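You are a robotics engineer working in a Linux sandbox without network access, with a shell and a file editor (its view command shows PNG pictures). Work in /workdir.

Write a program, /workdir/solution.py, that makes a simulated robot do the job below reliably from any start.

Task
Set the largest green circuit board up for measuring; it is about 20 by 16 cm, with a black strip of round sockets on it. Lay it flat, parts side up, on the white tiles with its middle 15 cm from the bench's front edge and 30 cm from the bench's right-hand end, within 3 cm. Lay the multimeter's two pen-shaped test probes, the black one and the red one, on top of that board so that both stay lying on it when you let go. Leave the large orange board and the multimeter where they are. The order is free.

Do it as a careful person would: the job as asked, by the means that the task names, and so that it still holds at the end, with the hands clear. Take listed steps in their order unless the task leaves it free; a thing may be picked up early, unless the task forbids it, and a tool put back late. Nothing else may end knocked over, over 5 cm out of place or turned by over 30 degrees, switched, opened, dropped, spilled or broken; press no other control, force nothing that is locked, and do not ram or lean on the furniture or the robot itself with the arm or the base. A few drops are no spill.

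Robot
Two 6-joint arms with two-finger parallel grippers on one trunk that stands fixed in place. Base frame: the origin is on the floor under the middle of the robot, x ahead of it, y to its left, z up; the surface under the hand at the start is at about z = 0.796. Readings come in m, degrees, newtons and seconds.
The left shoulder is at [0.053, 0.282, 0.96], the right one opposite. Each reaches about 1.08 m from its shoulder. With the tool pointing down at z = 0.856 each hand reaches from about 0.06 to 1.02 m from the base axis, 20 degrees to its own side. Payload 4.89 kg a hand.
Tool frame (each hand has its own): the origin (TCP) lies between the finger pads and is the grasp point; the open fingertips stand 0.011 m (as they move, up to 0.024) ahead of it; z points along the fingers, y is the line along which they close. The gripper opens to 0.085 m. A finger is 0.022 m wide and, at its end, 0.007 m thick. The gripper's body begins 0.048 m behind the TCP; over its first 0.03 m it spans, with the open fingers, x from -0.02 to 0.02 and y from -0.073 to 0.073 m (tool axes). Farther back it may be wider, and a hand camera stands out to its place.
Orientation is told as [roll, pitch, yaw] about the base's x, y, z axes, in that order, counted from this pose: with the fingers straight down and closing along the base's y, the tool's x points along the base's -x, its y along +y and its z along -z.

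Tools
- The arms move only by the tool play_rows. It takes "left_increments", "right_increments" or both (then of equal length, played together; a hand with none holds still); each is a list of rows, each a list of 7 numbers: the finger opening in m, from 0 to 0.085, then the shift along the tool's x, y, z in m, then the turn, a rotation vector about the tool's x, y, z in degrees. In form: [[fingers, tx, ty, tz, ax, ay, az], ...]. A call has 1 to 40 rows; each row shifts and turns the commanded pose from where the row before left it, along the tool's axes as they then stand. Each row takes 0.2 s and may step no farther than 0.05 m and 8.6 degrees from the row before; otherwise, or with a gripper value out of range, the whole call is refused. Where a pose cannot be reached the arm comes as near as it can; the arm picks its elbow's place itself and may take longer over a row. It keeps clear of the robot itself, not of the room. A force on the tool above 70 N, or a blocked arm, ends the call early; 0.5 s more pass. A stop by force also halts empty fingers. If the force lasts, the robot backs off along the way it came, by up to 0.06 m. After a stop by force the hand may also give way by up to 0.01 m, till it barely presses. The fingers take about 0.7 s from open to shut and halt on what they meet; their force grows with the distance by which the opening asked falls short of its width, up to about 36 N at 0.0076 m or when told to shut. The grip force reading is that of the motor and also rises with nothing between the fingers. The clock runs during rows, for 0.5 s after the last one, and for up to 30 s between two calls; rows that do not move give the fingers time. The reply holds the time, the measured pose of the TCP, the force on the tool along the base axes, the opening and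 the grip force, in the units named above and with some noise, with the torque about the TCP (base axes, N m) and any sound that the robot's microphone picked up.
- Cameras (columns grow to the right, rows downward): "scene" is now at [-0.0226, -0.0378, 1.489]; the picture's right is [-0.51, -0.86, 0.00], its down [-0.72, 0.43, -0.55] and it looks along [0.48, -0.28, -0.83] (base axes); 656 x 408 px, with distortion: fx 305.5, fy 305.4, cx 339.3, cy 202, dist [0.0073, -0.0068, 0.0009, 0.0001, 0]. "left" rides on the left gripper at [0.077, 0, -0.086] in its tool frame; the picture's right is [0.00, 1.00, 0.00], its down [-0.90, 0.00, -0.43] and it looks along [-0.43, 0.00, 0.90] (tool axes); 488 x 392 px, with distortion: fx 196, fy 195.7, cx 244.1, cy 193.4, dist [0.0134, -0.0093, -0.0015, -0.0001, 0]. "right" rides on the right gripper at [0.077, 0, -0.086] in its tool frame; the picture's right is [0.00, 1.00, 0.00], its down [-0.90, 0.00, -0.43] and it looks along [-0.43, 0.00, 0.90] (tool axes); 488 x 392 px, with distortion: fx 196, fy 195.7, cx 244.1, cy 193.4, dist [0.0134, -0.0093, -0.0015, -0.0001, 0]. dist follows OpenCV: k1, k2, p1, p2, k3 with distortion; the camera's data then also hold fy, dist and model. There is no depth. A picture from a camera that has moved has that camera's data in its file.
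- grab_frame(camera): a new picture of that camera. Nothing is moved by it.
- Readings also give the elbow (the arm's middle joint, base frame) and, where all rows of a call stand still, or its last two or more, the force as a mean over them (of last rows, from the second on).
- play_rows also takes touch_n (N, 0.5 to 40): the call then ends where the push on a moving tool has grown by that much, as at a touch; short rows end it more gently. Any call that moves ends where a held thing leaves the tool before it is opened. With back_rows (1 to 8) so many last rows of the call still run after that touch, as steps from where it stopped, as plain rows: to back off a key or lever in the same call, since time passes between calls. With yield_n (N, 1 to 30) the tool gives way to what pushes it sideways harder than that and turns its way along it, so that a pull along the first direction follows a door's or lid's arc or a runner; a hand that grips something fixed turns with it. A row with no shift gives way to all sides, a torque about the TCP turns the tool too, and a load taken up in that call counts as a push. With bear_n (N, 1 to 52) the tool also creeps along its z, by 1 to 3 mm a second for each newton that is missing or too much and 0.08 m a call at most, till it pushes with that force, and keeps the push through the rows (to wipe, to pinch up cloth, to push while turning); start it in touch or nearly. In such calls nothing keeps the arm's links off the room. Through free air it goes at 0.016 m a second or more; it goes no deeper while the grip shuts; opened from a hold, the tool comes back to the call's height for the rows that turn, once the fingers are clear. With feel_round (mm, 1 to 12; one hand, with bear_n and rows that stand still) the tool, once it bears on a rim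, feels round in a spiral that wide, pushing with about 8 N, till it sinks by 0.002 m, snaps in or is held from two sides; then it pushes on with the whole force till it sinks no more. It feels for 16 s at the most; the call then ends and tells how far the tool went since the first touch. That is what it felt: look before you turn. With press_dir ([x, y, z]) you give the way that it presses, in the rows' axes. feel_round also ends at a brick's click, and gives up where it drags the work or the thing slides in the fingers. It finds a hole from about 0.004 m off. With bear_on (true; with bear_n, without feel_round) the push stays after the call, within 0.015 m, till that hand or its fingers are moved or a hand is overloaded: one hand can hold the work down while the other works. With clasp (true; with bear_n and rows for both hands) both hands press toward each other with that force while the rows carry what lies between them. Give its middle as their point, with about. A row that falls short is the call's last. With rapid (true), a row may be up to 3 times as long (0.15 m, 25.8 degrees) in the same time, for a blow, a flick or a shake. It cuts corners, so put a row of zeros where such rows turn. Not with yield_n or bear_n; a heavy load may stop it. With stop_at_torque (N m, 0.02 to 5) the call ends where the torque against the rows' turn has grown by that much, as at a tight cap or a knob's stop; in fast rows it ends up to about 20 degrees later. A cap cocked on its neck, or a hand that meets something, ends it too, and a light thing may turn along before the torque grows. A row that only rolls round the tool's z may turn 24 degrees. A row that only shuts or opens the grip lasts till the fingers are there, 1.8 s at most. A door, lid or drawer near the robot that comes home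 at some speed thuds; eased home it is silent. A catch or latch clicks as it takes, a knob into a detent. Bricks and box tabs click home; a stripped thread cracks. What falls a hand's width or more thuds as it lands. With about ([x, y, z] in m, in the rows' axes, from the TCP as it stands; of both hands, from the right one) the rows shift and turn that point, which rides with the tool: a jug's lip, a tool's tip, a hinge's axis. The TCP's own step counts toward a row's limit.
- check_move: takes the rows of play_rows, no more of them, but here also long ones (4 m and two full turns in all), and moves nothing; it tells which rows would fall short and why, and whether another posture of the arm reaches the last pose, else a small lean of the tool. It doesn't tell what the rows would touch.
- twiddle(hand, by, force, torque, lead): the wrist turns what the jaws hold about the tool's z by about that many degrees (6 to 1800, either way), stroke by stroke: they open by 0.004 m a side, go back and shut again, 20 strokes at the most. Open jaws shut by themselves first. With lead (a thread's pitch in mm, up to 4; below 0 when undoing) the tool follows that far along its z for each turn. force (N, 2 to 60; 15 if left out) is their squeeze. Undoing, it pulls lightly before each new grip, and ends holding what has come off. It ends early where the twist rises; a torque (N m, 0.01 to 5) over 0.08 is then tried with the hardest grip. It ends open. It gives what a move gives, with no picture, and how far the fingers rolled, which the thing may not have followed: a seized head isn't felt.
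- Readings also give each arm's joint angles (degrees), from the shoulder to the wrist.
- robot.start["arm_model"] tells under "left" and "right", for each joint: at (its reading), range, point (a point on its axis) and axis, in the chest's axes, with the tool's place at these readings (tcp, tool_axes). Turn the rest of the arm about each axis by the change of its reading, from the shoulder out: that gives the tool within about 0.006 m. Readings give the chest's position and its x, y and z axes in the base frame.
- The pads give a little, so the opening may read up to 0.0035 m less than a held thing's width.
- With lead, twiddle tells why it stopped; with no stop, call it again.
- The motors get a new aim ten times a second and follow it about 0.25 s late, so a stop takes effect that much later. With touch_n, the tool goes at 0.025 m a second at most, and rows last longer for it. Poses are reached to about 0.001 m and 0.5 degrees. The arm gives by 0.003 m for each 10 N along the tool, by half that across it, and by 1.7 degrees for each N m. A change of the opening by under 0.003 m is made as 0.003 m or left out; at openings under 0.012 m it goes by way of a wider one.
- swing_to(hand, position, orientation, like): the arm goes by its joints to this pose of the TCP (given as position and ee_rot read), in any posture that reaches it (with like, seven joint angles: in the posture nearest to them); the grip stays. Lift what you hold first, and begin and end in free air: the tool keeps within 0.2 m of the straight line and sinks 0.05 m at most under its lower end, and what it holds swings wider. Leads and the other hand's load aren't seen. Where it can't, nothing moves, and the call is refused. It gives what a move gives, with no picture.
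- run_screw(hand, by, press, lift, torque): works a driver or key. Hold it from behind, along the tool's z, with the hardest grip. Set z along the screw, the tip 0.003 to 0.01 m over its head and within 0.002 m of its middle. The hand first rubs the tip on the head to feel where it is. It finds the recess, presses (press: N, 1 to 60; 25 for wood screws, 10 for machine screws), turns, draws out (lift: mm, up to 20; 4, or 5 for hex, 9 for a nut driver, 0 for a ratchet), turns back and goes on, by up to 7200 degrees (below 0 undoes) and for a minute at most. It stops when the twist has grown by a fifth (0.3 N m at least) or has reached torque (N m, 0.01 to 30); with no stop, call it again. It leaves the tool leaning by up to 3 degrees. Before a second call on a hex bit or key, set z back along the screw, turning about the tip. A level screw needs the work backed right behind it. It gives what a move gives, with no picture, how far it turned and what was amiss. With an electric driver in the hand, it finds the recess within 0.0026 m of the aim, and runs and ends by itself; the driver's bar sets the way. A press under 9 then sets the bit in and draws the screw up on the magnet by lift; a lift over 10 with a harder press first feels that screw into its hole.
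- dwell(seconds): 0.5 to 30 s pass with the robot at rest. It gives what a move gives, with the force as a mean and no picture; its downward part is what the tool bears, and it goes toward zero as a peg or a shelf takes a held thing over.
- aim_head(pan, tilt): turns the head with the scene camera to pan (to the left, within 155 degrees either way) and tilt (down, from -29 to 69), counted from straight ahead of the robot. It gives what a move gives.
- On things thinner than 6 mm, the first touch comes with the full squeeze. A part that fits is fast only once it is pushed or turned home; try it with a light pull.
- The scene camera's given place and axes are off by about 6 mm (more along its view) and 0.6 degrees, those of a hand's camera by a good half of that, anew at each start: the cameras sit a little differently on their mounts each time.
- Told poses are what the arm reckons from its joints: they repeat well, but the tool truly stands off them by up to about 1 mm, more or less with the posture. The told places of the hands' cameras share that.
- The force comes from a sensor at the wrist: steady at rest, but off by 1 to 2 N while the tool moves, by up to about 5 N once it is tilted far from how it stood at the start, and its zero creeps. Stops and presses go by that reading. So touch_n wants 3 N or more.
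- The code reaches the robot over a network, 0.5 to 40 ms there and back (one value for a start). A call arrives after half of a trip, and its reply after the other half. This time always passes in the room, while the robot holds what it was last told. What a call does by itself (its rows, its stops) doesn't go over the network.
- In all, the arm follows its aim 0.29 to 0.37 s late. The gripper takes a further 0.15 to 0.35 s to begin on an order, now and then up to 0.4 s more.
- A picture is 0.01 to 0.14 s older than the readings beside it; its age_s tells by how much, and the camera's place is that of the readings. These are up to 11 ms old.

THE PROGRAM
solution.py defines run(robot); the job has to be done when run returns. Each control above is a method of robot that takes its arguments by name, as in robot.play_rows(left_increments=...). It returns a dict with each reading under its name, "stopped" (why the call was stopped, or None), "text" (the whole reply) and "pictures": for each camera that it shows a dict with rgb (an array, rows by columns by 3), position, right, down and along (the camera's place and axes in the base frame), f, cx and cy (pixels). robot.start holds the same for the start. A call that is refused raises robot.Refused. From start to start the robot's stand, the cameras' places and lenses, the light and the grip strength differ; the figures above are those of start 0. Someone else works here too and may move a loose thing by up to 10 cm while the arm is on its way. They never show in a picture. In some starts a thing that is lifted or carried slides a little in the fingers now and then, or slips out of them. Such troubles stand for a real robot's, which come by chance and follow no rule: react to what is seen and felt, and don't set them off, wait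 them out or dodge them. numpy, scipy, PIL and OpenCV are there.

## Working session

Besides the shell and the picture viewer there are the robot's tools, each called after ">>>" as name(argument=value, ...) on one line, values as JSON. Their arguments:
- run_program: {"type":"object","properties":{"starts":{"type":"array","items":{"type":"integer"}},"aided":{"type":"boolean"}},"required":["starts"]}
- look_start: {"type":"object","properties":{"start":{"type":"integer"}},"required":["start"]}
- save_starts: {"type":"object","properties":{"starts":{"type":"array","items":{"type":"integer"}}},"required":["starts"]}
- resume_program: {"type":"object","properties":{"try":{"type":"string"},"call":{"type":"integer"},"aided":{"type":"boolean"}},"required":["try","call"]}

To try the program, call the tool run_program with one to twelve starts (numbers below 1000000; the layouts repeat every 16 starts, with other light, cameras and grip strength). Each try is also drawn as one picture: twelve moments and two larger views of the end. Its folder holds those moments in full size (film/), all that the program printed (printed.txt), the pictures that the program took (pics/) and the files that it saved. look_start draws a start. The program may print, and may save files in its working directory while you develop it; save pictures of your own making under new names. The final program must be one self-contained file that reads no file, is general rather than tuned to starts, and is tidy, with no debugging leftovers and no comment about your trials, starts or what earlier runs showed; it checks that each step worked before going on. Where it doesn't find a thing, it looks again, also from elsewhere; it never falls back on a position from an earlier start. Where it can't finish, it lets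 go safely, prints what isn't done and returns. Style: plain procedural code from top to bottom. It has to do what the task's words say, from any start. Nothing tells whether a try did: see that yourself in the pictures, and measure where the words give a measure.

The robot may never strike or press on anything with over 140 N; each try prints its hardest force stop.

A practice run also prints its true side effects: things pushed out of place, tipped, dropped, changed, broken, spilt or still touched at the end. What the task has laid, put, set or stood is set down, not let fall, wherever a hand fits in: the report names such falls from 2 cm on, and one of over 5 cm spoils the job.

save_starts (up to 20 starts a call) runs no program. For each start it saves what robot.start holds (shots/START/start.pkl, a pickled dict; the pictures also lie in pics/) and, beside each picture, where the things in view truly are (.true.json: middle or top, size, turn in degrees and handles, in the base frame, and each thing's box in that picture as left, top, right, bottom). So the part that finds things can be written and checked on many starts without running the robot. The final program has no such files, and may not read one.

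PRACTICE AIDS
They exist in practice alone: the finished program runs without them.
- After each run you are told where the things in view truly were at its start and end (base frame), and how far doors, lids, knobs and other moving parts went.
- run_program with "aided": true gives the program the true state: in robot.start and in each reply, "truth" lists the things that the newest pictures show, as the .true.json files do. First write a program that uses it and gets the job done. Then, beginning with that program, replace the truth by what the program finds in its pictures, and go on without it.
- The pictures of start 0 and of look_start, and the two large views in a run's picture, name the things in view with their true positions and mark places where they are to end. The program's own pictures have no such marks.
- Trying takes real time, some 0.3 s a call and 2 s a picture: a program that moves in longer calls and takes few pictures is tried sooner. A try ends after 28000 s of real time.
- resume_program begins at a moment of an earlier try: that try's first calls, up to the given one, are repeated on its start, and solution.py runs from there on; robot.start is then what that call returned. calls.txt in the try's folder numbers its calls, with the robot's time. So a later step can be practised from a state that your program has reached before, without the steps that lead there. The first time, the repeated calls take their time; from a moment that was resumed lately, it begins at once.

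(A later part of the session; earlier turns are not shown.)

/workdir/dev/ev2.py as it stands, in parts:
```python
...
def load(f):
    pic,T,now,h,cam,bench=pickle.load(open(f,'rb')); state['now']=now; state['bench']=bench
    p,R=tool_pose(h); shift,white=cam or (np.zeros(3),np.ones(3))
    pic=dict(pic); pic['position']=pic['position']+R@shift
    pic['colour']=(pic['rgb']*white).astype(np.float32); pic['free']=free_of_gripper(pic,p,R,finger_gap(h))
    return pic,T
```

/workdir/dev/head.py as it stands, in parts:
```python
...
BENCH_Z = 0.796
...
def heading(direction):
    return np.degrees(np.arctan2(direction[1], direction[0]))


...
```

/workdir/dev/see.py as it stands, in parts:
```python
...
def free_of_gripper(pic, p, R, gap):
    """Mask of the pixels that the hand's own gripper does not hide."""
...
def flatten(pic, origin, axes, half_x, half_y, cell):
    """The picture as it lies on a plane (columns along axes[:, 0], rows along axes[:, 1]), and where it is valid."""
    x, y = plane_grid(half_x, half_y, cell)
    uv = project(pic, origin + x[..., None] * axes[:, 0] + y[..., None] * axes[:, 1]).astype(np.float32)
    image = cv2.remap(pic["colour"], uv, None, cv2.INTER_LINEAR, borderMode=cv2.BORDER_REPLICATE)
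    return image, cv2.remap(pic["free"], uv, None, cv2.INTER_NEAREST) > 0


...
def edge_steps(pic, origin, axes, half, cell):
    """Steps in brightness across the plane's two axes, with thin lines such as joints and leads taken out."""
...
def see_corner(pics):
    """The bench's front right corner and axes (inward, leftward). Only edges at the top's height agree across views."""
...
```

>>> run_program(starts=[1000,1001,1002,1003,1004,1005,1006,1007,1008,1009,1010,1011])

```text
start 1000: the program ran to its end; ended at 148 s after 94 calls; force stops 0; side effects: none; picture: runs/014_start1000/film.png
truly, at the start (base frame, m): green main board middle [0.95, 0.03, 0.834], turned -93.0 degrees; tiled bench top [0.838, 0.355, 0.796], turned -90.0 degrees; black test probe middle [0.683, 0.101, 0.802], turned 91.0 degrees; red test probe middle [0.719, 0.086, 0.802], turned 87.0 degrees; multimeter range dial middle [0.813, -0.303, 0.838], turned to 0.0 degrees (shut -120.0, open 80.0); black test lead middle [0.688, -0.208, 0.799]; blue test lead middle [0.715, -0.213, 0.799]; multimeter zero knob middle [0.837, -0.346, 0.838], turned to -60.0 degrees (shut -90.0, open 90.0); green multimeter middle [0.851, -0.32, 0.819], turned -96.0 degrees; desoldering pump plunger middle [0.939, -0.261, 0.817], slid to -0.0 (shut 0.0, open 0.085); solder spool middle [0.921, -0.146, 0.822], turned -65.0 degrees; cream power strip middle [0.859, 0.403, 0.813], turned -147.0 degrees; soldering iron cord middle [0.723, 0.552, 0.805]; black and yellow screwdriver middle [1.008, -0.193, 0.811], turned -3.0 degrees; blue rag middle [0.779, 0.53, 0.81], its own corners [[0.81, 0.592, 0.797], [0.895, 0.474, 0.817], [0.792, 0.505, 0.834], [0.676, 0.636, 0.8]], 27%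 lying open; red long-nose pliers middle [1.017, -0.213, 0.805], turned -14.0 degrees
truly, at the end (base frame, m): green main board middle [0.554, -0.09, 0.805], turned -90.0 degrees; tiled bench top [0.838, 0.355, 0.796], turned -90.0 degrees; black test probe middle [0.563, -0.044, 0.805], turned 112.0 degrees; red test probe middle [0.605, -0.061, 0.805], turned 97.0 degrees; soldering iron cord middle [0.723, 0.552, 0.805]; phone middle [0.578, -0.838, 0.849], turned -31.0 degrees; blue rag middle [0.779, 0.53, 0.81], its own corners [[0.81, 0.592, 0.797], [0.895, 0.474, 0.817], [0.792, 0.505, 0.834], [0.676, 0.636, 0.8]], 27% lying open; black test lead middle [0.68, -0.261, 0.801]; blue test lead middle [0.704, -0.27, 0.799]; multimeter zero knob middle [0.837, -0.346, 0.838], turned to -60.0 degrees (shut -90.0, open 90.0); multimeter range dial middle [0.813, -0.303, 0.838], turned to 0.0 degrees (shut -120.0, open 80.0)
truly, parts that move: multimeter range dial turns from -120 (shut) to 80 (open) degrees: 0 at the start, 0 to 0 on the way, 0 at the end; multimeter zero knob turns from -90 (shut) to 90 (open) degrees: -60 at the start, -60 to -60 on the way, -60 at the end; desoldering pump plunger slides from 0 (shut) to 85 (open) mm: -0 at the start, -0 to -0 on the way, -0 at the end; round remote key slides from 0 (shut) to 1 (open) mm: -0 at the start, -0 to -0 on the way, -0 at the end; red long-nose pliers handle turns from 0 (shut) to 18 (open) degrees: 18 at the start, 18 to 18 on the way, 18 at the end; blue remote key slides from 0 (shut) to 1 (open) mm: -0 at the start, -0 to -0 on the way, -0 at the end; yellow remote key slides from 0 (shut) to 1 (open) mm: -0 at the start, -0 to -0 on the way, -0 at the end; green remote key slides from 0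 (shut) to 1 (open) mm: -0 at the start, -0 to -0 on the way, -0 at the end
The board lies at its place with both probes on it.

start 1001: the program ran to its end; ended at 149 s after 94 calls; force stops 0; side effects: none; picture: runs/014_start1001/film.png
truly, at the start (base frame, m): green main board middle [0.95, -0.02, 0.834], turned -93.0 degrees; tiled bench top [0.838, 0.305, 0.796], turned -90.0 degrees; black test probe middle [0.683, 0.051, 0.802], turned 91.0 degrees; red test probe middle [0.719, 0.036, 0.802], turned 87.0 degrees; black test lead middle [0.688, -0.258, 0.799]; blue test lead middle [0.715, -0.263, 0.799]; cream power strip middle [0.859, 0.353, 0.813], turned -147.0 degrees; blue rag middle [0.779, 0.48, 0.81], its own corners [[0.81, 0.542, 0.797], [0.895, 0.424, 0.817], [0.792, 0.455, 0.834], [0.676, 0.586, 0.8]], 27% lying open; soldering iron cord middle [0.723, 0.502, 0.805]; soldering iron plug middle [0.912, 0.383, 0.823], turned -147.0 degrees; multimeter range dial middle [0.813, -0.353, 0.838], turned to 0.0 degrees (shut -120.0, open 80.0)
truly, at the end (base frame, m): green main board middle [0.556, -0.136, 0.805], turned -90.0 degrees; black test probe middle [0.567, -0.09, 0.805], turned 110.0 degrees; red test probe middle [0.606, -0.109, 0.805], turned 97.0 degrees; soldering iron cord middle [0.723, 0.502, 0.805]; black test lead middle [0.682, -0.309, 0.8]; blue test lead middle [0.705, -0.319, 0.799]; blue rag middle [0.779, 0.48, 0.81], its own corners [[0.81, 0.542, 0.797], [0.895, 0.424, 0.817], [0.792, 0.455, 0.834], [0.676, 0.586, 0.8]], 27% lying open; multimeter range dial middle [0.813, -0.353, 0.838], turned to 0.0 degrees (shut -120.0, open 80.0); multimeter zero knob middle [0.837, -0.396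, 0.838], turned to -60.0 degrees (shut -90.0, open 90.0); phone middle [0.578, -0.888, 0.849], turned -31.0 degrees; blackened glass fuse middle [0.755, 0.699, 0.799], turned -91.0 degrees; clear glass fuse middle [0.777, 0.704, 0.799], turned -83.0 degrees; green multimeter middle [0.851, -0.37, 0.819], turned -96.0 degrees
truly, parts that move: multimeter range dial turns from -120 (shut) to 80 (open) degrees: 0 at the start, 0 to 0 on the way, 0 at the end; multimeter zero knob turns from -90 (shut) to 90 (open) degrees: -60 at the start, -60 to -60 on the way, -60 at the end; desoldering pump plunger slides from 0 (shut) to 85 (open) mm: -0 at the start, -0 to -0 on the way, -0 at the end; round remote key slides from 0 (shut) to 1 (open) mm: -0 at the start, -0 to -0 on the way, -0 at the end; red long-nose pliers handle turns from 0 (shut) to 18 (open) degrees: 18 at the start, 18 to 18 on the way, 18 at the end; blue remote key slides from 0 (shut) to 1 (open) mm: -0 at the start, -0 to -0 on the way, -0 at the end; yellow remote key slides from 0 (shut) to 1 (open) mm: -0 at the start, -0 to -0 on the way, -0 at the end; green remote key slides from 0 (shut) to 1 (open) mm: -0 at the start, -0 to -0 on the way, -0 at the end
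The board lies at its place with both probes on it.

start 1002: the program ran to its end; ended at 151 s after 94 calls; force stops 0; side effects: none; picture: runs/014_start1002/film.png
truly, at the start (base frame, m): green main board middle [1.0, 0.03, 0.834], turned -93.0 degrees; tiled bench top [0.888, 0.355, 0.796], turned -90.0 degrees; black test probe middle [0.733, 0.101, 0.802], turned 91.0 degrees; red test probe middle [0.769, 0.086, 0.802], turned 87.0 degrees; black test lead middle [0.738, -0.208, 0.799]; blue test lead middle [0.765, -0.213, 0.799]; multimeter range dial middle [0.863, -0.303, 0.838], turned to 0.0 degrees (shut -120.0, open 80.0); cream power strip middle [0.909, 0.403, 0.813], turned -147.0 degrees; soldering iron cord middle [0.773, 0.552, 0.805]; blue rag middle [0.829, 0.53, 0.81], its own corners [[0.86, 0.592, 0.797], [0.945, 0.474, 0.817], [0.842, 0.505, 0.834], [0.726, 0.636, 0.8]], 27% lying open
truly, at the end (base frame, m): green main board middle [0.596, -0.092, 0.805], turned -90.0 degrees; tiled bench top [0.888, 0.355, 0.796], turned -90.0 degrees; black test probe middle [0.606, -0.047, 0.805], turned 112.0 degrees; red test probe middle [0.647, -0.065, 0.805], turned 97.0 degrees; phone middle [0.628, -0.838, 0.849], turned -31.0 degrees; soldering iron cord middle [0.773, 0.552, 0.805]; black test lead middle [0.728, -0.261, 0.8]; blue test lead middle [0.753, -0.267, 0.799]; blue rag middle [0.829, 0.53, 0.81], its own corners [[0.86, 0.592, 0.797], [0.945, 0.474, 0.817], [0.842, 0.505, 0.834], [0.726, 0.636, 0.8]], 27% lying open
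truly, parts that move: multimeter range dial turns from -120 (shut) to 80 (open) degrees: 0 at the start, 0 to 0 on the way, 0 at the end; multimeter zero knob turns from -90 (shut) to 90 (open) degrees: -60 at the start, -60 to -60 on the way, -60 at the end; round remote key slides from 0 (shut) to 1 (open) mm: -0 at the start, -0 to -0 on the way, -0 at the end; red long-nose pliers handle turns from 0 (shut) to 18 (open) degrees: 18 at the start, 18 to 18 on the way, 18 at the end; blue remote key slides from 0 (shut) to 1 (open) mm: -0 at the start, -0 to -0 on the way, -0 at the end; yellow remote key slides from 0 (shut) to 1 (open) mm: -0 at the start, -0 to -0 on the way, -0 at the end; green remote key slides from 0 (shut) to 1 (open) mm: -0 at the start, -0 to -0 on the way, -0 at the end; desoldering pump plunger slides from 0 (shut) to 85 (open) mm: -0 at the start, -0 to -0 on the way, -0 at the end
The board lies at its place with both probes on it.

start 1003: the program ran to its end; ended at 145 s after 94 calls; force stops 0; side effects: none; picture: runs/014_start1003/film.png
truly, at the start (base frame, m): green main board middle [0.95, 0.03, 0.834], turned -93.0 degrees; tiled bench top [0.838, 0.355, 0.796], turned -90.0 degrees; black test probe middle [0.683, 0.101, 0.802], turned 91.0 degrees; red test probe middle [0.719, 0.086, 0.802], turned 87.0 degrees; black test lead middle [0.688, -0.208, 0.799]; blue test lead middle [0.715, -0.213, 0.799]; multimeter range dial middle [0.813, -0.303, 0.838], turned to 0.0 degrees (shut -120.0, open 80.0); multimeter zero knob middle [0.837, -0.346, 0.838], turned to -60.0 degrees (shut -90.0, open 90.0); green multimeter middle [0.851, -0.32, 0.819], turned -96.0 degrees; solder spool middle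 [0.921, -0.146, 0.822], turned -65.0 degrees; desoldering pump plunger middle [0.939, -0.261, 0.817], slid to -0.0 (shut 0.0, open 0.085); black and yellow screwdriver middle [1.008, -0.193, 0.811], turned -3.0 degrees
truly, at the end (base frame, m): green main board middle [0.544, -0.092, 0.805], turned -90.0 degrees; tiled bench top [0.838, 0.355, 0.796], turned -90.0 degrees; black test probe middle [0.555, -0.046, 0.806], turned 111.0 degrees; red test probe middle [0.593, -0.062, 0.805], turned 98.0 degrees; soldering iron cord middle [0.723, 0.552, 0.805]; phone middle [0.578, -0.838, 0.849], turned -31.0 degrees; black test lead middle [0.679, -0.26, 0.8]; blue rag middle [0.779, 0.53, 0.81], its own corners [[0.81, 0.592, 0.797], [0.895, 0.474, 0.817], [0.792, 0.505, 0.834], [0.676, 0.636, 0.8]], 27% lying open; blue test lead middle [0.702, -0.267, 0.799]; multimeter zero knob middle [0.837, -0.346, 0.838], turned to -60.0 degrees (shut -90.0, open 90.0); multimeter range dial middle [0.813, -0.303, 0.838], turned to 0.0 degrees (shut -120.0, open 80.0)
truly, parts that move: multimeter range dial turns from -120 (shut) to 80 (open) degrees: 0 at the start, 0 to 0 on the way, 0 at the end; multimeter zero knob turns from -90 (shut) to 90 (open) degrees: -60 at the start, -60 to -60 on the way, -60 at the end; desoldering pump plunger slides from 0 (shut) to 85 (open) mm: -0 at the start, -0 to -0 on the way, -0 at the end; round remote key slides from 0 (shut) to 1 (open) mm: -0 at the start, -0 to -0 on the way, -0 at the end; red long-nose pliers handle turns from 0 (shut) to 18 (open) degrees: 18 at the start, 18 to 18 on the way, 18 at the end; blue remote key slides from 0 (shut) to 1 (open) mm: -0 at the start, -0 to -0 on the way, -0 at the end; yellow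 remote key slides from 0 (shut) to 1 (open) mm: -0 at the start, -0 to -0 on the way, -0 at the end; green remote key slides from 0 (shut) to 1 (open) mm: -0 at the start, -0 to -0 on the way, -0 at the end
The board lies at its place with both probes on it.

start 1004: the program ran to its end; ended at 147 s after 94 calls; force stops 0; side effects: none; picture: runs/014_start1004/film.png
truly, at the start (base frame, m): green main board middle [1.0, 0.03, 0.834], turned -93.0 degrees; tiled bench top [0.888, 0.355, 0.796], turned -90.0 degrees; black test probe middle [0.733, 0.101, 0.802], turned 91.0 degrees; red test probe middle [0.769, 0.086, 0.802], turned 87.0 degrees; black test lead middle [0.738, -0.208, 0.799]; blue test lead middle [0.765, -0.213, 0.799]; soldering iron cord middle [0.773, 0.552, 0.805]; blue rag middle [0.829, 0.53, 0.81], its own corners [[0.86, 0.592, 0.797], [0.945, 0.474, 0.817], [0.842, 0.505, 0.834], [0.726, 0.636, 0.8]], 27% lying open; cream power strip middle [0.909, 0.403, 0.813], turned -147.0 degrees
truly, at the end (base frame, m): green main board middle [0.594, -0.094, 0.805], turned -90.0 degrees; black test probe middle [0.605, -0.048, 0.805], turned 111.0 degrees; red test probe middle [0.644, -0.065, 0.805], turned 97.0 degrees; phone middle [0.628, -0.838, 0.849], turned -31.0 degrees; soldering iron cord middle [0.773, 0.552, 0.805]; black test lead middle [0.73, -0.259, 0.799]; blue test lead middle [0.753, -0.269, 0.799]; blue rag middle [0.829, 0.53, 0.81], its own corners [[0.86, 0.592, 0.797], [0.945, 0.474, 0.817], [0.842, 0.505, 0.834], [0.726, 0.636, 0.8]], 27% lying open
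truly, parts that move: multimeter range dial turns from -120 (shut) to 80 (open) degrees: 0 at the start, 0 to 0 on the way, 0 at the end; multimeter zero knob turns from -90 (shut) to 90 (open) degrees: -60 at the start, -60 to -60 on the way, -60 at the end; round remote key slides from 0 (shut) to 1 (open) mm: -0 at the start, -0 to -0 on the way, -0 at the end; red long-nose pliers handle turns from 0 (shut) to 18 (open) degrees: 18 at the start, 18 to 18 on the way, 18 at the end; blue remote key slides from 0 (shut) to 1 (open) mm: -0 at the start, -0 to -0 on the way, -0 at the end; yellow remote key slides from 0 (shut) to 1 (open) mm: -0 at the start, -0 to -0 on the way, -0 at the end; green remote key slides from 0 (shut) to 1 (open) mm: -0 at the start, -0 to -0 on the way, -0 at the end; red remote key slides from 0 (shut) to 1 (open) mm: -0 at the start, -0 to -0 on the way, -0 at the end
The board lies at its place with both probes on it.

start 1005: the program ran to its end; ended at 147 s after 94 calls; force stops 0; side effects: none; picture: runs/014_start1005/film.png
truly, at the start (base frame, m): green main board middle [0.95, 0.03, 0.834], turned -93.0 degrees; tiled bench top [0.838, 0.355, 0.796], turned -90.0 degrees; black test probe middle [0.683, 0.101, 0.802], turned 91.0 degrees; red test probe middle [0.719, 0.086, 0.802], turned 87.0 degrees; black test lead middle [0.688, -0.208, 0.799]; blue test lead middle [0.715, -0.213, 0.799]; multimeter range dial middle [0.813, -0.303, 0.838], turned to 0.0 degrees (shut -120.0, open 80.0); cream power strip middle [0.859, 0.403, 0.813], turned -147.0 degrees; multimeter zero knob middle [0.837, -0.346, 0.838], turned to -60.0 degrees (shut -90.0, open 90.0); soldering iron plug middle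 [0.912, 0.433, 0.823], turned -147.0 degrees; blue rag middle [0.779, 0.53, 0.81], its own corners [[0.81, 0.592, 0.797], [0.895, 0.474, 0.817], [0.792, 0.505, 0.834], [0.676, 0.636, 0.8]], 27% lying open; green multimeter middle [0.851, -0.32, 0.819], turned -96.0 degrees; soldering iron cord middle [0.723, 0.552, 0.805]; small hammer middle [0.974, 0.351, 0.804], turned -89.0 degrees; desoldering pump plunger middle [0.939, -0.261, 0.817], slid to -0.0 (shut 0.0, open 0.085); solder spool middle [0.921, -0.146, 0.822], turned -65.0 degrees
truly, at the end (base frame, m): green main board middle [0.553, -0.088, 0.805], turned -90.0 degrees; tiled bench top [0.838, 0.355, 0.796], turned -90.0 degrees; black test probe middle [0.564, -0.042, 0.806], turned 110.0 degrees; red test probe middle [0.603, -0.061, 0.805], turned 98.0 degrees; soldering iron cord middle [0.723, 0.552, 0.805]; phone middle [0.578, -0.838, 0.849], turned -31.0 degrees; blue rag middle [0.779, 0.53, 0.81], its own corners [[0.81, 0.592, 0.797], [0.895, 0.474, 0.817], [0.792, 0.505, 0.834], [0.676, 0.636, 0.8]], 27% lying open; black test lead middle [0.682, -0.259, 0.8]; blue test lead middle [0.705, -0.269, 0.799]; multimeter zero knob middle [0.837, -0.346, 0.838], turned to -60.0 degrees (shut -90.0, open 90.0); multimeter range dial middle [0.813, -0.303, 0.838], turned to 0.0 degrees (shut -120.0, open 80.0)
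truly, parts that move: multimeter range dial turns from -120 (shut) to 80 (open) degrees: 0 at the start, 0 to 0 on the way, 0 at the end; multimeter zero knob turns from -90 (shut) to 90 (open) degrees: -60 at the start, -60 to -60 on the way, -60 at the end; desoldering pump plunger slides from 0 (shut) to 85 (open) mm: -0 at the start, -0 to -0 on the way, -0 at the end; round remote key slides from 0 (shut) to 1 (open) mm: -0 at the start, -0 to -0 on the way, -0 at the end; red long-nose pliers handle turns from 0 (shut) to 18 (open) degrees: 18 at the start, 18 to 18 on the way, 18 at the end; blue remote key slides from 0 (shut) to 1 (open) mm: -0 at the start, -0 to -0 on the way, -0 at the end; yellow remote key slides from 0 (shut) to 1 (open) mm: -0 at the start, -0 to -0 on the way, -0 at the end; green remote key slides from 0 (shut) to 1 (open) mm: -0 at the start, -0 to -0 on the way, -0 at the end
The board lies at its place with both probes on it.

start 1006: the program ran to its end; ended at 146 s after 94 calls; force stops 0; side effects: none; picture: runs/014_start1006/film.png
truly, at the start (base frame, m): green main board middle [0.95, 0.03, 0.834], turned -93.0 degrees; tiled bench top [0.838, 0.355, 0.796], turned -90.0 degrees; black test probe middle [0.683, 0.101, 0.802], turned 91.0 degrees; red test probe middle [0.719, 0.086, 0.802], turned 87.0 degrees; black test lead middle [0.688, -0.208, 0.799]; blue test lead middle [0.715, -0.213, 0.799]; multimeter range dial middle [0.813, -0.303, 0.838], turned to 0.0 degrees (shut -120.0, open 80.0); multimeter zero knob middle [0.838, -0.346, 0.838], turned to -60.0 degrees (shut -90.0, open 90.0); green multimeter middle [0.851, -0.32, 0.819], turned -96.0 degrees
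truly, at the end (base frame, m): green main board middle [0.548, -0.092, 0.805], turned -90.0 degrees; tiled bench top [0.838, 0.355, 0.796], turned -90.0 degrees; black test probe middle [0.558, -0.048, 0.805], turned 113.0 degrees; red test probe middle [0.6, -0.066, 0.805], turned 97.0 degrees; soldering iron cord middle [0.723, 0.553, 0.805]; phone middle [0.578, -0.838, 0.849], turned -31.0 degrees; black test lead middle [0.68, -0.261, 0.801]; blue rag middle [0.779, 0.53, 0.81], its own corners [[0.81, 0.592, 0.797], [0.894, 0.474, 0.817], [0.792, 0.505, 0.834], [0.675, 0.636, 0.8]], 27% lying open; blue test lead middle [0.702, -0.27, 0.799]; multimeter zero knob middle [0.838, -0.346, 0.838], turned to -60.0 degrees (shut -90.0, open 90.0); multimeter range dial middle [0.813, -0.303, 0.838], turned to 0.0 degrees (shut -120.0, open 80.0)
truly, parts that move: multimeter range dial turns from -120 (shut) to 80 (open) degrees: 0 at the start, 0 to 0 on the way, 0 at the end; multimeter zero knob turns from -90 (shut) to 90 (open) degrees: -60 at the start, -60 to -60 on the way, -60 at the end; desoldering pump plunger slides from 0 (shut) to 85 (open) mm: -0 at the start, -0 to -0 on the way, -0 at the end; round remote key slides from 0 (shut) to 1 (open) mm: -0 at the start, -0 to -0 on the way, -0 at the end; red long-nose pliers handle turns from 0 (shut) to 18 (open) degrees: 18 at the start, 18 to 18 on the way, 18 at the end; blue remote key slides from 0 (shut) to 1 (open) mm: -0 at the start, -0 to -0 on the way, -0 at the end; yellow remote key slides from 0 (shut) to 1 (open) mm: -0 at the start, -0 to -0 on the way, -0 at the end; green remote key slides from 0 (shut) to 1 (open) mm: -0 at the start, -0 to -0 on the way, -0 at the end
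The board lies at its place with both probes on it.

start 1007: the program ran to its end; ended at 150 s after 94 calls; force stops 0; side effects: none; picture: runs/014_start1007/film.png
truly, at the start (base frame, m): green main board middle [0.95, 0.03, 0.834], turned -93.0 degrees; tiled bench top [0.838, 0.355, 0.796], turned -90.0 degrees; black test probe middle [0.683, 0.101, 0.802], turned 91.0 degrees; red test probe middle [0.719, 0.086, 0.802], turned 87.0 degrees; black test lead middle [0.688, -0.208, 0.799]; blue test lead middle [0.715, -0.213, 0.799]; multimeter range dial middle [0.813, -0.303, 0.838], turned to 0.0 degrees (shut -120.0, open 80.0); multimeter zero knob middle [0.837, -0.346, 0.838], turned to -60.0 degrees (shut -90.0, open 90.0); green multimeter middle [0.851, -0.32, 0.819], turned -96.0 degrees; solder spool middle [0.921, -0.146, 0.822], turned -65.0 degrees; soldering iron cord middle [0.723, 0.552, 0.805]; desoldering pump plunger middle [0.939, -0.261, 0.817], slid to -0.0 (shut 0.0, open 0.085); blue rag middle [0.779, 0.53, 0.81], its own corners [[0.81, 0.592, 0.797], [0.895, 0.474, 0.817], [0.792, 0.505, 0.834], [0.676, 0.636, 0.8]], 27% lying open; cream power strip middle [0.859, 0.403, 0.813], turned -147.0 degrees
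truly, at the end (base frame, m): green main board middle [0.553, -0.09, 0.805], turned -90.0 degrees; tiled bench top [0.838, 0.355, 0.796], turned -90.0 degrees; black test probe middle [0.561, -0.045, 0.805], turned 113.0 degrees; red test probe middle [0.602, -0.062, 0.805], turned 97.0 degrees; soldering iron cord middle [0.723, 0.552, 0.805]; phone middle [0.578, -0.838, 0.849], turned -31.0 degrees; blue rag middle [0.779, 0.53, 0.81], its own corners [[0.81, 0.592, 0.797], [0.895, 0.474, 0.817], [0.792, 0.505, 0.834], [0.676, 0.636, 0.8]], 27% lying open; black test lead middle [0.68, -0.26, 0.801]; blue test lead middle [0.702, -0.268, 0.799]; multimeter zero knob middle [0.837, -0.346, 0.838], turned to -60.0 degrees (shut -90.0, open 90.0); multimeter range dial middle [0.813, -0.303, 0.838], turned to 0.0 degrees (shut -120.0, open 80.0)
truly, parts that move: multimeter range dial turns from -120 (shut) to 80 (open) degrees: 0 at the start, 0 to 0 on the way, 0 at the end; multimeter zero knob turns from -90 (shut) to 90 (open) degrees: -60 at the start, -60 to -60 on the way, -60 at the end; desoldering pump plunger slides from 0 (shut) to 85 (open) mm: -0 at the start, -0 to -0 on the way, -0 at the end; round remote key slides from 0 (shut) to 1 (open) mm: -0 at the start, -0 to -0 on the way, -0 at the end; red long-nose pliers handle turns from 0 (shut) to 18 (open) degrees: 18 at the start, 18 to 18 on the way, 18 at the end; blue remote key slides from 0 (shut) to 1 (open) mm: -0 at the start, -0 to -0 on the way, -0 at the end; yellow remote key slides from 0 (shut) to 1 (open) mm: -0 at the start, -0 to -0 on the way, -0 at the end; green remote key slides from 0 (shut) to 1 (open) mm: -0 at the start, -0 to -0 on the way, -0 at the end
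The board lies at its place with both probes on it.

start 1008: the program ran to its end; ended at 144 s after 94 calls; force stops 0; side effects: none; picture: runs/014_start1008/film.png
truly, at the start (base frame, m): green main board middle [0.95, -0.02, 0.834], turned -93.0 degrees; tiled bench top [0.838, 0.305, 0.796], turned -90.0 degrees; black test probe middle [0.683, 0.051, 0.802], turned 91.0 degrees; red test probe middle [0.719, 0.036, 0.802], turned 87.0 degrees; black test lead middle [0.688, -0.258, 0.799]; blue test lead middle [0.715, -0.263, 0.799]; multimeter range dial middle [0.813, -0.353, 0.838], turned to 0.0 degrees (shut -120.0, open 80.0); multimeter zero knob middle [0.837, -0.396, 0.838], turned to -60.0 degrees (shut -90.0, open 90.0); green multimeter middle [0.851, -0.37, 0.819], turned -96.0 degrees; cream power strip middle [0.859, 0.353, 0.813], turned -147.0 degrees; solder spool middle [0.921, -0.196, 0.822], turned -65.0 degrees; desoldering pump plunger middle [0.939, -0.311, 0.817], slid to -0.0 (shut 0.0, open 0.085); soldering iron cord middle [0.723, 0.502, 0.805]; blue rag middle [0.779, 0.48, 0.81], its own corners [[0.81, 0.542, 0.797], [0.895, 0.424, 0.817], [0.792, 0.455, 0.834], [0.676, 0.586, 0.8]], 27% lying open
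truly, at the end (base frame, m): green main board middle [0.551, -0.137, 0.805], turned -90.0 degrees; tiled bench top [0.838, 0.305, 0.796], turned -90.0 degrees; black test probe middle [0.56, -0.092, 0.805], turned 112.0 degrees; red test probe middle [0.602, -0.109, 0.805], turned 97.0 degrees; soldering iron cord middle [0.723, 0.502, 0.805]; black test lead middle [0.68, -0.309, 0.801]; blue test lead middle [0.702, -0.317, 0.799]; blue rag middle [0.779, 0.48, 0.81], its own corners [[0.81, 0.542, 0.797], [0.895, 0.424, 0.817], [0.792, 0.455, 0.834], [0.676, 0.586, 0.8]], 27% lying open; multimeter range dial middle [0.813, -0.353, 0.838], turned to 0.0 degrees (shut -120.0, open 80.0); multimeter zero knob middle [0.837, -0.396, 0.838], turned to -60.0 degrees (shut -90.0, open 90.0); phone middle [0.578, -0.888, 0.849], turned -31.0 degrees; blackened glass fuse middle [0.755, 0.699, 0.799], turned -91.0 degrees; green multimeter middle [0.851, -0.37, 0.819], turned -96.0 degrees
truly, parts that move: multimeter range dial turns from -120 (shut) to 80 (open) degrees: 0 at the start, 0 to 0 on the way, 0 at the end; multimeter zero knob turns from -90 (shut) to 90 (open) degrees: -60 at the start, -60 to -60 on the way, -60 at the end; desoldering pump plunger slides from 0 (shut) to 85 (open) mm: -0 at the start, -0 to -0 on the way, -0 at the end; round remote key slides from 0 (shut) to 1 (open) mm: -0 at the start, -0 to -0 on the way, -0 at the end; red long-nose pliers handle turns from 0 (shut) to 18 (open) degrees: 18 at the start, 18 to 18 on the way, 18 at the end; blue remote key slides from 0 (shut) to 1 (open) mm: -0 at the start, -0 to -0 on the way, -0 at the end; yellow remote key slides from 0 (shut) to 1 (open) mm: -0 at the start, -0 to -0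 on the way, -0 at the end; green remote key slides from 0 (shut) to 1 (open) mm: -0 at the start, -0 to -0 on the way, -0 at the end
The board lies at its place with both probes on it.

start 1009: the program ran to its end; ended at 151 s after 94 calls; force stops 0; side effects: none; picture: runs/014_start1009/film.png
truly, at the start (base frame, m): green main board middle [1.0, 0.03, 0.834], turned -93.0 degrees; tiled bench top [0.888, 0.355, 0.796], turned -90.0 degrees; black test probe middle [0.733, 0.101, 0.802], turned 91.0 degrees; red test probe middle [0.769, 0.086, 0.802], turned 87.0 degrees; black test lead middle [0.738, -0.208, 0.799]; blue test lead middle [0.765, -0.213, 0.799]
truly, at the end (base frame, m): green main board middle [0.595, -0.087, 0.805], turned -90.0 degrees; black test probe middle [0.604, -0.039, 0.806], turned 110.0 degrees; red test probe middle [0.644, -0.06, 0.805], turned 97.0 degrees; phone middle [0.628, -0.838, 0.849], turned -31.0 degrees; soldering iron cord middle [0.773, 0.552, 0.805]; black test lead middle [0.729, -0.258, 0.8]; blue test lead middle [0.751, -0.265, 0.799]; blue rag middle [0.829, 0.53, 0.81], its own corners [[0.86, 0.592, 0.797], [0.945, 0.474, 0.817], [0.842, 0.505, 0.834], [0.726, 0.636, 0.8]], 27% lying open
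truly, parts that move: multimeter range dial turns from -120 (shut) to 80 (open) degrees: 0 at the start, 0 to 0 on the way, 0 at the end; multimeter zero knob turns from -90 (shut) to 90 (open) degrees: -60 at the start, -60 to -60 on the way, -60 at the end; round remote key slides from 0 (shut) to 1 (open) mm: -0 at the start, -0 to -0 on the way, -0 at the end; red long-nose pliers handle turns from 0 (shut) to 18 (open) degrees: 18 at the start, 18 to 18 on the way, 18 at the end; blue remote key slides from 0 (shut) to 1 (open) mm: -0 at the start, -0 to -0 on the way, -0 at the end; yellow remote key slides from 0 (shut) to 1 (open) mm: -0 at the start, -0 to -0 on the way, -0 at the end; green remote key slides from 0 (shut) to 1 (open) mm: -0 at the start, -0 to -0 on the way, -0 at the end; red remote key slides from 0 (shut) to 1 (open) mm: -0 at the start, -0 to -0 on the way, -0 at the end
The board lies at its place with both probes on it.

start 1010: the program ran to its end; ended at 159 s after 101 calls; force stops 0; side effects: none; picture: runs/014_start1010/film.png
truly, at the start (base frame, m): green main board middle [0.95, 0.03, 0.834], turned -93.0 degrees; tiled bench top [0.838, 0.355, 0.796], turned -90.0 degrees; black test probe middle [0.683, 0.101, 0.802], turned 91.0 degrees; red test probe middle [0.719, 0.086, 0.802], turned 87.0 degrees; black test lead middle [0.688, -0.208, 0.799]; blue test lead middle [0.715, -0.213, 0.799]; multimeter range dial middle [0.813, -0.303, 0.838], turned to 0.0 degrees (shut -120.0, open 80.0)
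truly, at the end (base frame, m): green main board middle [0.528, -0.083, 0.805], turned -90.0 degrees; tiled bench top [0.838, 0.355, 0.796], turned -90.0 degrees; black test probe middle [0.54, -0.037, 0.806], turned 110.0 degrees; red test probe middle [0.578, -0.055, 0.805], turned 98.0 degrees; soldering iron cord middle [0.723, 0.553, 0.805]; phone middle [0.578, -0.838, 0.849], turned -31.0 degrees; blue rag middle [0.779, 0.53, 0.81], its own corners [[0.81, 0.592, 0.797], [0.894, 0.474, 0.817], [0.792, 0.505, 0.834], [0.675, 0.636, 0.8]], 27% lying open; black test lead middle [0.675, -0.253, 0.799]; blue test lead middle [0.699, -0.263, 0.799]; multimeter zero knob middle [0.838, -0.346, 0.838], turned to -60.0 degrees (shut -90.0, open 90.0); multimeter range dial middle [0.813, -0.303, 0.838], turned to 0.0 degrees (shut -120.0, open 80.0)
truly, parts that move: multimeter range dial turns from -120 (shut) to 80 (open) degrees: 0 at the start, 0 to 0 on the way, 0 at the end; multimeter zero knob turns from -90 (shut) to 90 (open) degrees: -60 at the start, -60 to -60 on the way, -60 at the end; desoldering pump plunger slides from 0 (shut) to 85 (open) mm: -0 at the start, -0 to -0 on the way, -0 at the end; round remote key slides from 0 (shut) to 1 (open) mm: -0 at the start, -0 to -0 on the way, -0 at the end; red long-nose pliers handle turns from 0 (shut) to 18 (open) degrees: 18 at the start, 18 to 18 on the way, 18 at the end; blue remote key slides from 0 (shut) to 1 (open) mm: -0 at the start, -0 to -0 on the way, -0 at the end; yellow remote key slides from 0 (shut) to 1 (open) mm: -0 at the start, -0 to -0 on the way, -0 at the end; green remote key slides from 0 (shut) to 1 (open) mm: -0 at the start, -0 to -0 on the way, -0 at the end
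The board lies at its place with both probes on it.

start 1011: the program ran to its end; ended at 231 s after 154 calls; force stops 0; side effects: none; picture: runs/014_start1011/film.png
truly, at the start (base frame, m): green main board middle [0.95, -0.02, 0.834], turned -93.0 degrees; tiled bench top [0.838, 0.305, 0.796], turned -90.0 degrees; black test probe middle [0.683, 0.051, 0.802], turned 91.0 degrees; red test probe middle [0.719, 0.036, 0.802], turned 87.0 degrees; black test lead middle [0.688, -0.258, 0.799]; blue test lead middle [0.715, -0.263, 0.799]; multimeter range dial middle [0.813, -0.353, 0.838], turned to 0.0 degrees (shut -120.0, open 80.0); multimeter zero knob middle [0.837, -0.396, 0.838], turned to -60.0 degrees (shut -90.0, open 90.0); green multimeter middle [0.851, -0.37, 0.819], turned -96.0 degrees; cream power strip middle [0.859, 0.353, 0.813], turned -147.0 degrees; soldering iron cord middle [0.723, 0.502, 0.805]; blue rag middle [0.779, 0.48, 0.81], its own corners [[0.81, 0.542, 0.797], [0.895, 0.424, 0.817], [0.792, 0.455, 0.834], [0.676, 0.586, 0.8]], 27% lying open; soldering iron plug middle [0.912, 0.383, 0.823], turned -147.0 degrees; solder spool middle [0.921, -0.196, 0.822], turned -65.0 degrees; desoldering pump plunger middle [0.939, -0.311, 0.817], slid to -0.0 (shut 0.0, open 0.085)
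truly, at the end (base frame, m): green main board middle [0.549, -0.138, 0.805], turned -90.0 degrees; tiled bench top [0.838, 0.305, 0.796], turned -90.0 degrees; black test probe middle [0.561, -0.093, 0.805], turned 111.0 degrees; red test probe middle [0.6, -0.111, 0.805], turned 97.0 degrees; soldering iron cord middle [0.723, 0.502, 0.805]; black test lead middle [0.679, -0.31, 0.8]; blue test lead middle [0.704, -0.317, 0.799]; blue rag middle [0.779, 0.48, 0.81], its own corners [[0.81, 0.542, 0.797], [0.895, 0.424, 0.817], [0.792, 0.455, 0.834], [0.676, 0.586, 0.8]], 27% lying open; multimeter range dial middle [0.813, -0.353, 0.838], turned to 0.0 degrees (shut -120.0, open 80.0); multimeter zero knob middle [0.837, -0.396, 0.838], turned to -60.0 degrees (shut -90.0, open 90.0); phone middle [0.578, -0.888, 0.849], turned -31.0 degrees; blackened glass fuse middle [0.755, 0.699, 0.799], turned -91.0 degrees; green multimeter middle [0.851, -0.37, 0.819], turned -96.0 degrees; clear glass fuse middle [0.777, 0.704, 0.799], turned -83.0 degrees
truly, parts that move: multimeter range dial turns from -120 (shut) to 80 (open) degrees: 0 at the start, 0 to 0 on the way, 0 at the end; multimeter zero knob turns from -90 (shut) to 90 (open) degrees: -60 at the start, -60 to -60 on the way, -60 at the end; desoldering pump plunger slides from 0 (shut) to 85 (open) mm: -0 at the start, -0 to -0 on the way, -0 at the end; round remote key slides from 0 (shut) to 1 (open) mm: -0 at the start, -0 to -0 on the way, -0 at the end; red long-nose pliers handle turns from 0 (shut) to 18 (open) degrees: 18 at the start, 18 to 18 on the way, 18 at the end; blue remote key slides from 0 (shut) to 1 (open) mm: -0 at the start, -0 to -0 on the way, -0 at the end; yellow remote key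 slides from 0 (shut) to 1 (open) mm: -0 at the start, -0 to -0 on the way, -0 at the end; green remote key slides from 0 (shut) to 1 (open) mm: -0 at the start, -0 to -0 on the way, -0 at the end
The board lies at its place with both probes on it.
```

```bash
cd /workdir; ls runs/014_start1010 runs/014_start1010/pics; cut -c1-170 runs/014_start1010/calls.txt | head -30; echo; cut -c1-150 runs/014_start1011/calls.txt | sed -n 18,110p | grep -v "dwell\|grab"
```

```text
runs/014_start1010:
calls.txt
film
film.png
pics
printed.txt
solution.py

runs/014_start1010/pics:
000_left.json
000_left.png
000_right.json
000_right.png
000_scene.json
000_scene.png
003_right.json
003_right.png
007_right.json
007_right.png
010_right.json
010_right.png
014_right.json
014_right.png
018_right.json
018_right.png
023_left.json
023_left.png
026_left.json
026_left.png
030_left.json
030_left.png
033_left.json
033_left.png
044_left.json
044_left.png
048_left.json
048_left.png
051_left.json
051_left.png
055_left.json
055_left.png
058_left.json
058_left.png
062_left.json
062_left.png
072_left.json
072_left.png
076_left.json
076_left.png
079_left.json
079_left.png
098_left.json
098_left.png
102_left.json
102_left.png
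105_left.json
105_left.png
122_left.json
122_left.png
1 1.8 s play_rows
2 2.8 s dwell
3 2.9 s grab_frame
4 4.7 s play_rows
5 5.7 s dwell
6 5.7 s grab_frame
7 9.0 s play_rows
8 10.0 s dwell
9 10.0 s grab_frame
10 13.8 s play_rows
11 14.8 s dwell
12 14.8 s grab_frame
13 18.8 s play_rows
14 19.8 s dwell
15 19.8 s grab_frame
16 24.0 s play_rows
17 30.4 s play_rows
18 31.4 s dwell
19 31.4 s grab_frame
20 33.5 s play_rows
21 34.5 s dwell
22 34.5 s grab_frame
23 42.2 s play_rows
24 43.2 s dwell
25 43.2 s grab_frame
26 44.5 s play_rows
27 45.5 s dwell
28 45.5 s grab_frame
29 46.4 s play_rows
30 48.4 s play_rows

19 32.3 s play_rows
22 34.4 s play_rows
23 36.5 s play_rows
24 37.6 s play_rows
25 40.2 s play_rows
26 41.1 s play_rows
27 43.7 s play_rows
28 45.3 s play_rows
31 47.9 s play_rows
34 51.1 s play_rows
35 53.6 s play_rows
38 62.7 s play_rows
41 65.1 s play_rows
44 67.2 s play_rows
45 69.3 s play_rows
46 70.7 s play_rows
47 73.2 s play_rows
48 74.1 s play_rows
49 76.1 s play_rows
50 77.6 s play_rows
53 80.4 s play_rows
56 83.3 s play_rows
59 86.3 s play_rows
62 89.4 s play_rows
65 92.7 s play_rows
68 95.0 s play_rows
69 97.1 s play_rows
70 100.0 s play_rows
73 108.5 s play_rows
76 113.7 s play_rows
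79 116.2 s play_rows
82 118.3 s play_rows
83 120.4 s play_rows
84 121.7 s play_rows
85 124.2 s play_rows
86 125.1 s play_rows
87 127.1 s play_rows
88 129.4 s play_rows
91 131.6 s play_rows
94 133.6 s play_rows
97 135.7 s play_rows
100 137.7 s play_rows
103 140.4 s play_rows
106 142.8 s play_rows
107 145.8 s play_rows
108 147.1 s play_rows
109 149.2 s play_rows
110 151.3 s play_rows
```

View /workdir/runs/014_start1010/film.png

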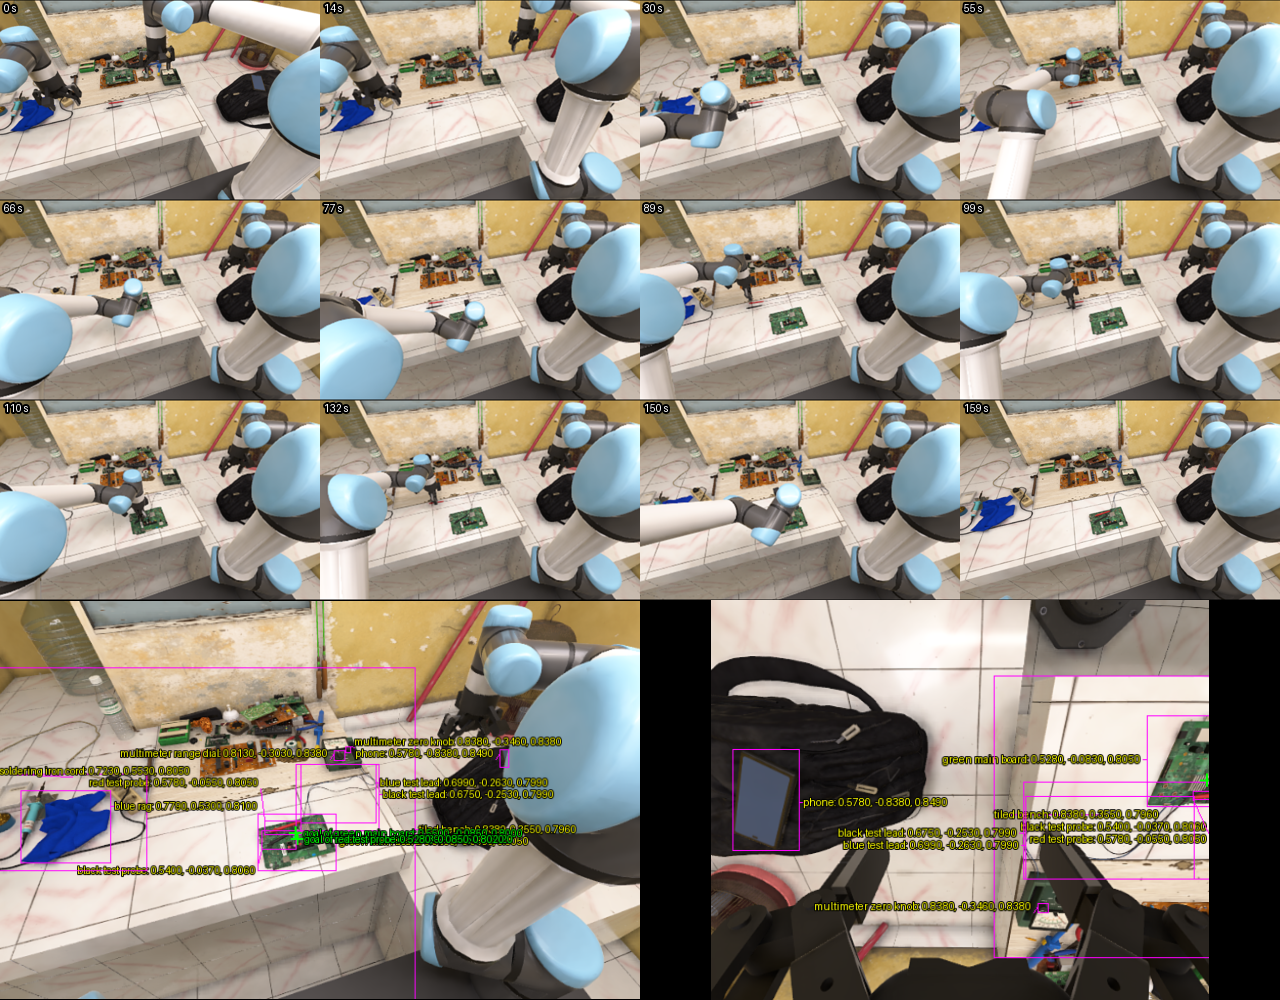

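```bash
cd /workdir; cat runs/014_start1010/pics/003_right.json; cat > dev/cn.py <<'E'
import sys,json,glob,os
for _f in ('head','see','motion2','main'): exec(open(f'/workdir/dev/{_f}.py').read())
def loadp(f,gap=0.085):
    j=json.load(open(f[:-4]+'.json')); rgb=cv2.imread(f)[:,:,::-1].copy()
    pic={k:(np.array(v,float) if isinstance(v,list) else v) for k,v in j.items()}; pic['rgb']=rgb; pic['colour']=rgb.astype(np.float32)
    C=np.array([pic['right'],pic['down'],pic['along']]).T
    c=np.array([[0,1,0],[-0.9,0,-0.43],[-0.43,0,0.9]],float).T; c/=np.linalg.norm(c,axis=0)
    R=C@c.T; p=pic['position']-R@[0.077,0,-0.086]
    pic['free']=free_of_gripper(pic,p,R,gap); pic['p']=p; pic['R']=R
    return pic
def corner_pics(d):
    return [loadp(f) for f in sorted(glob.glob(d+'/pics/*_right.png'))[1:7]]
E
python3 - <<'E'
exec(open('/workdir/dev/cn.py').read())
P=corner_pics('runs/014_start1010')
for n in (3,4,5): 
    r=see_corner(P[:n]); print(n, r and (r[0],heading(r[1][:,0])))
ims=[p['rgb'][:,:,::-1] for p in P]; ims.append(ims[0]*0)
cv2.imwrite('/tmp/z.png',np.vstack([np.hstack(ims[:3]),np.hstack(ims[3:6])]))
E
```

```text
{"position": [0.4241, -0.2998, 1.1367], "right": [-0.0009, 1.0, 0.0006], "down": [0.9036, 0.0005, 0.4284], "along": [0.4284, 0.001, -0.9036], "f": 196.0, "cx": 244.1, "cy": 193.4, "fy": 195.7, "dist": [0.0134, -0.0093, -0.0015, -0.0001, 0], "model": "radial", "age_s": 0.044}3 None
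4 None
5 (array([ 0.37783618, -0.38398393,  0.796     ]), np.float64(0.0))
```

View /tmp/z.png

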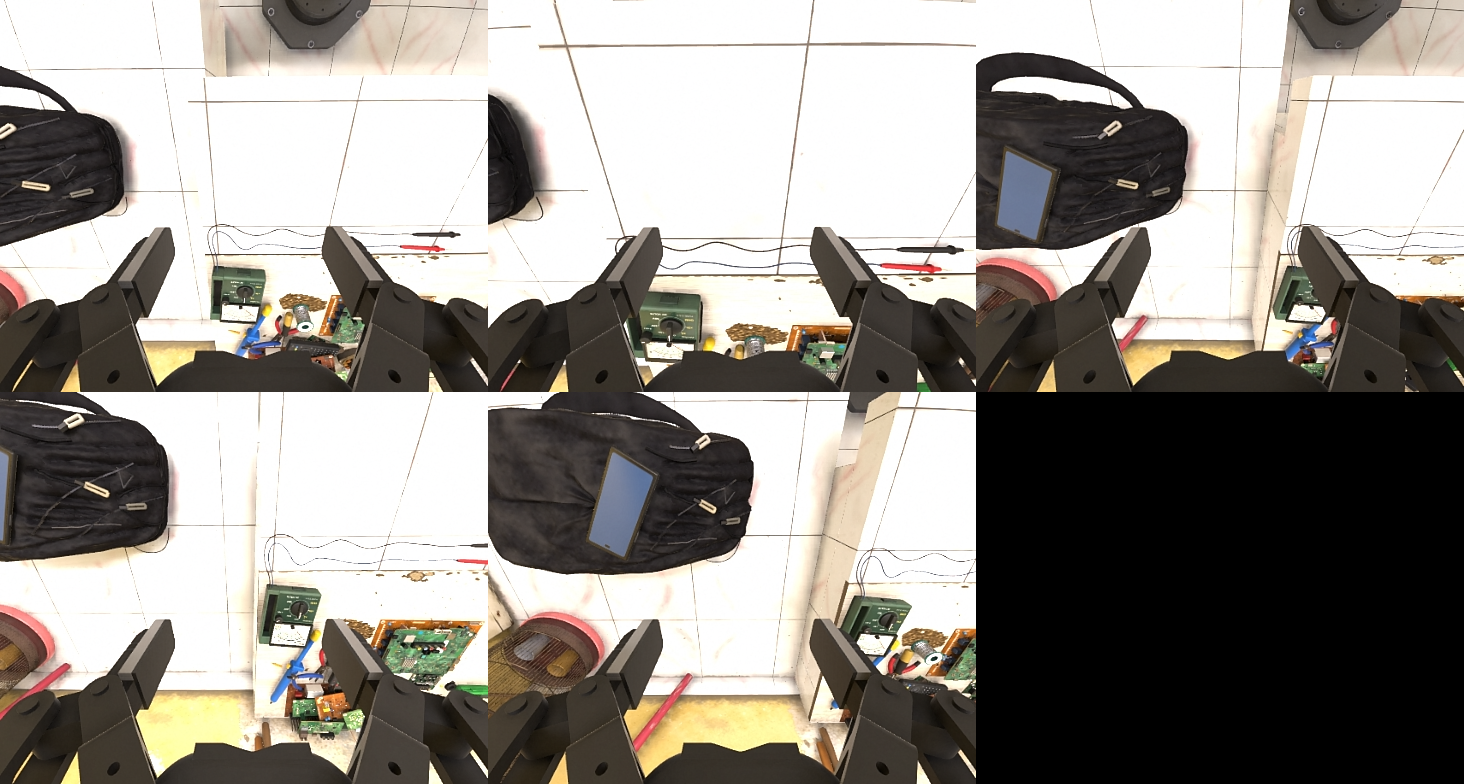

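```bash
cd /workdir; python3 - <<'E'
exec(open('/workdir/dev/cn.py').read())
P=corner_pics('runs/014_start1010')
o=np.array([0.5,-0.385,BENCH_Z]); rows=[[],[],[]]
for p in P:
    im,v=flatten(p,o,np.eye(3),0.2,0.2,0.002); f,e=edge_steps(p,o,np.eye(3),0.2,0.002)
    im=(im*v[...,None]).astype(np.uint8)[:,:,::-1].copy(); im[100,::4]=(0,0,255); im[::4,50]=(0,0,255)
    rows[0].append(im); rows[1].append(np.dstack([f*255]*3).astype(np.uint8)); rows[2].append(np.dstack([e*255]*3).astype(np.uint8))
    print(np.round(f[105:200,30:60].mean(0),1)); 
cv2.imwrite('/tmp/z.png',cv2.resize(np.vstack([np.hstack(r) for r in rows]),None,fx=1.5,fy=1.5))
E
```

```text
[0.3 0.3 0.3 0.4 0.4 0.5 0.6 0.6 0.7 0.6 0.5 0.4 0.2 0.2 0.2 0.3 0.4 0.3
 0.1 0.  0.  0.  0.  0.  0.  0.  0.  0.  0.  0. ]
[0. 0. 0. 0. 0. 0. 0. 0. 0. 0. 0. 0. 0. 0. 0. 0. 0. 0. 0. 0. 0. 0. 0. 0.
 0. 0. 0. 0. 0. 0.]
[0.3 0.3 0.3 0.3 0.4 0.4 0.4 0.5 0.5 0.5 0.5 0.4 0.3 0.3 0.5 0.7 0.7 0.4
 0.1 0.  0.  0.  0.  0.  0.  0.  0.  0.  0.  0. ]
[0. 0. 0. 0. 0. 0. 0. 0. 0. 0. 0. 0. 0. 0. 0. 0. 0. 0. 0. 0. 0. 0. 0. 0.
 0. 0. 0. 0. 0. 0.]
[0. 0. 0. 0. 0. 0. 0. 0. 0. 0. 0. 0. 0. 0. 0. 0. 0. 0. 0. 0. 0. 0. 0. 0.
 0. 0. 0. 0. 0. 0.]
```

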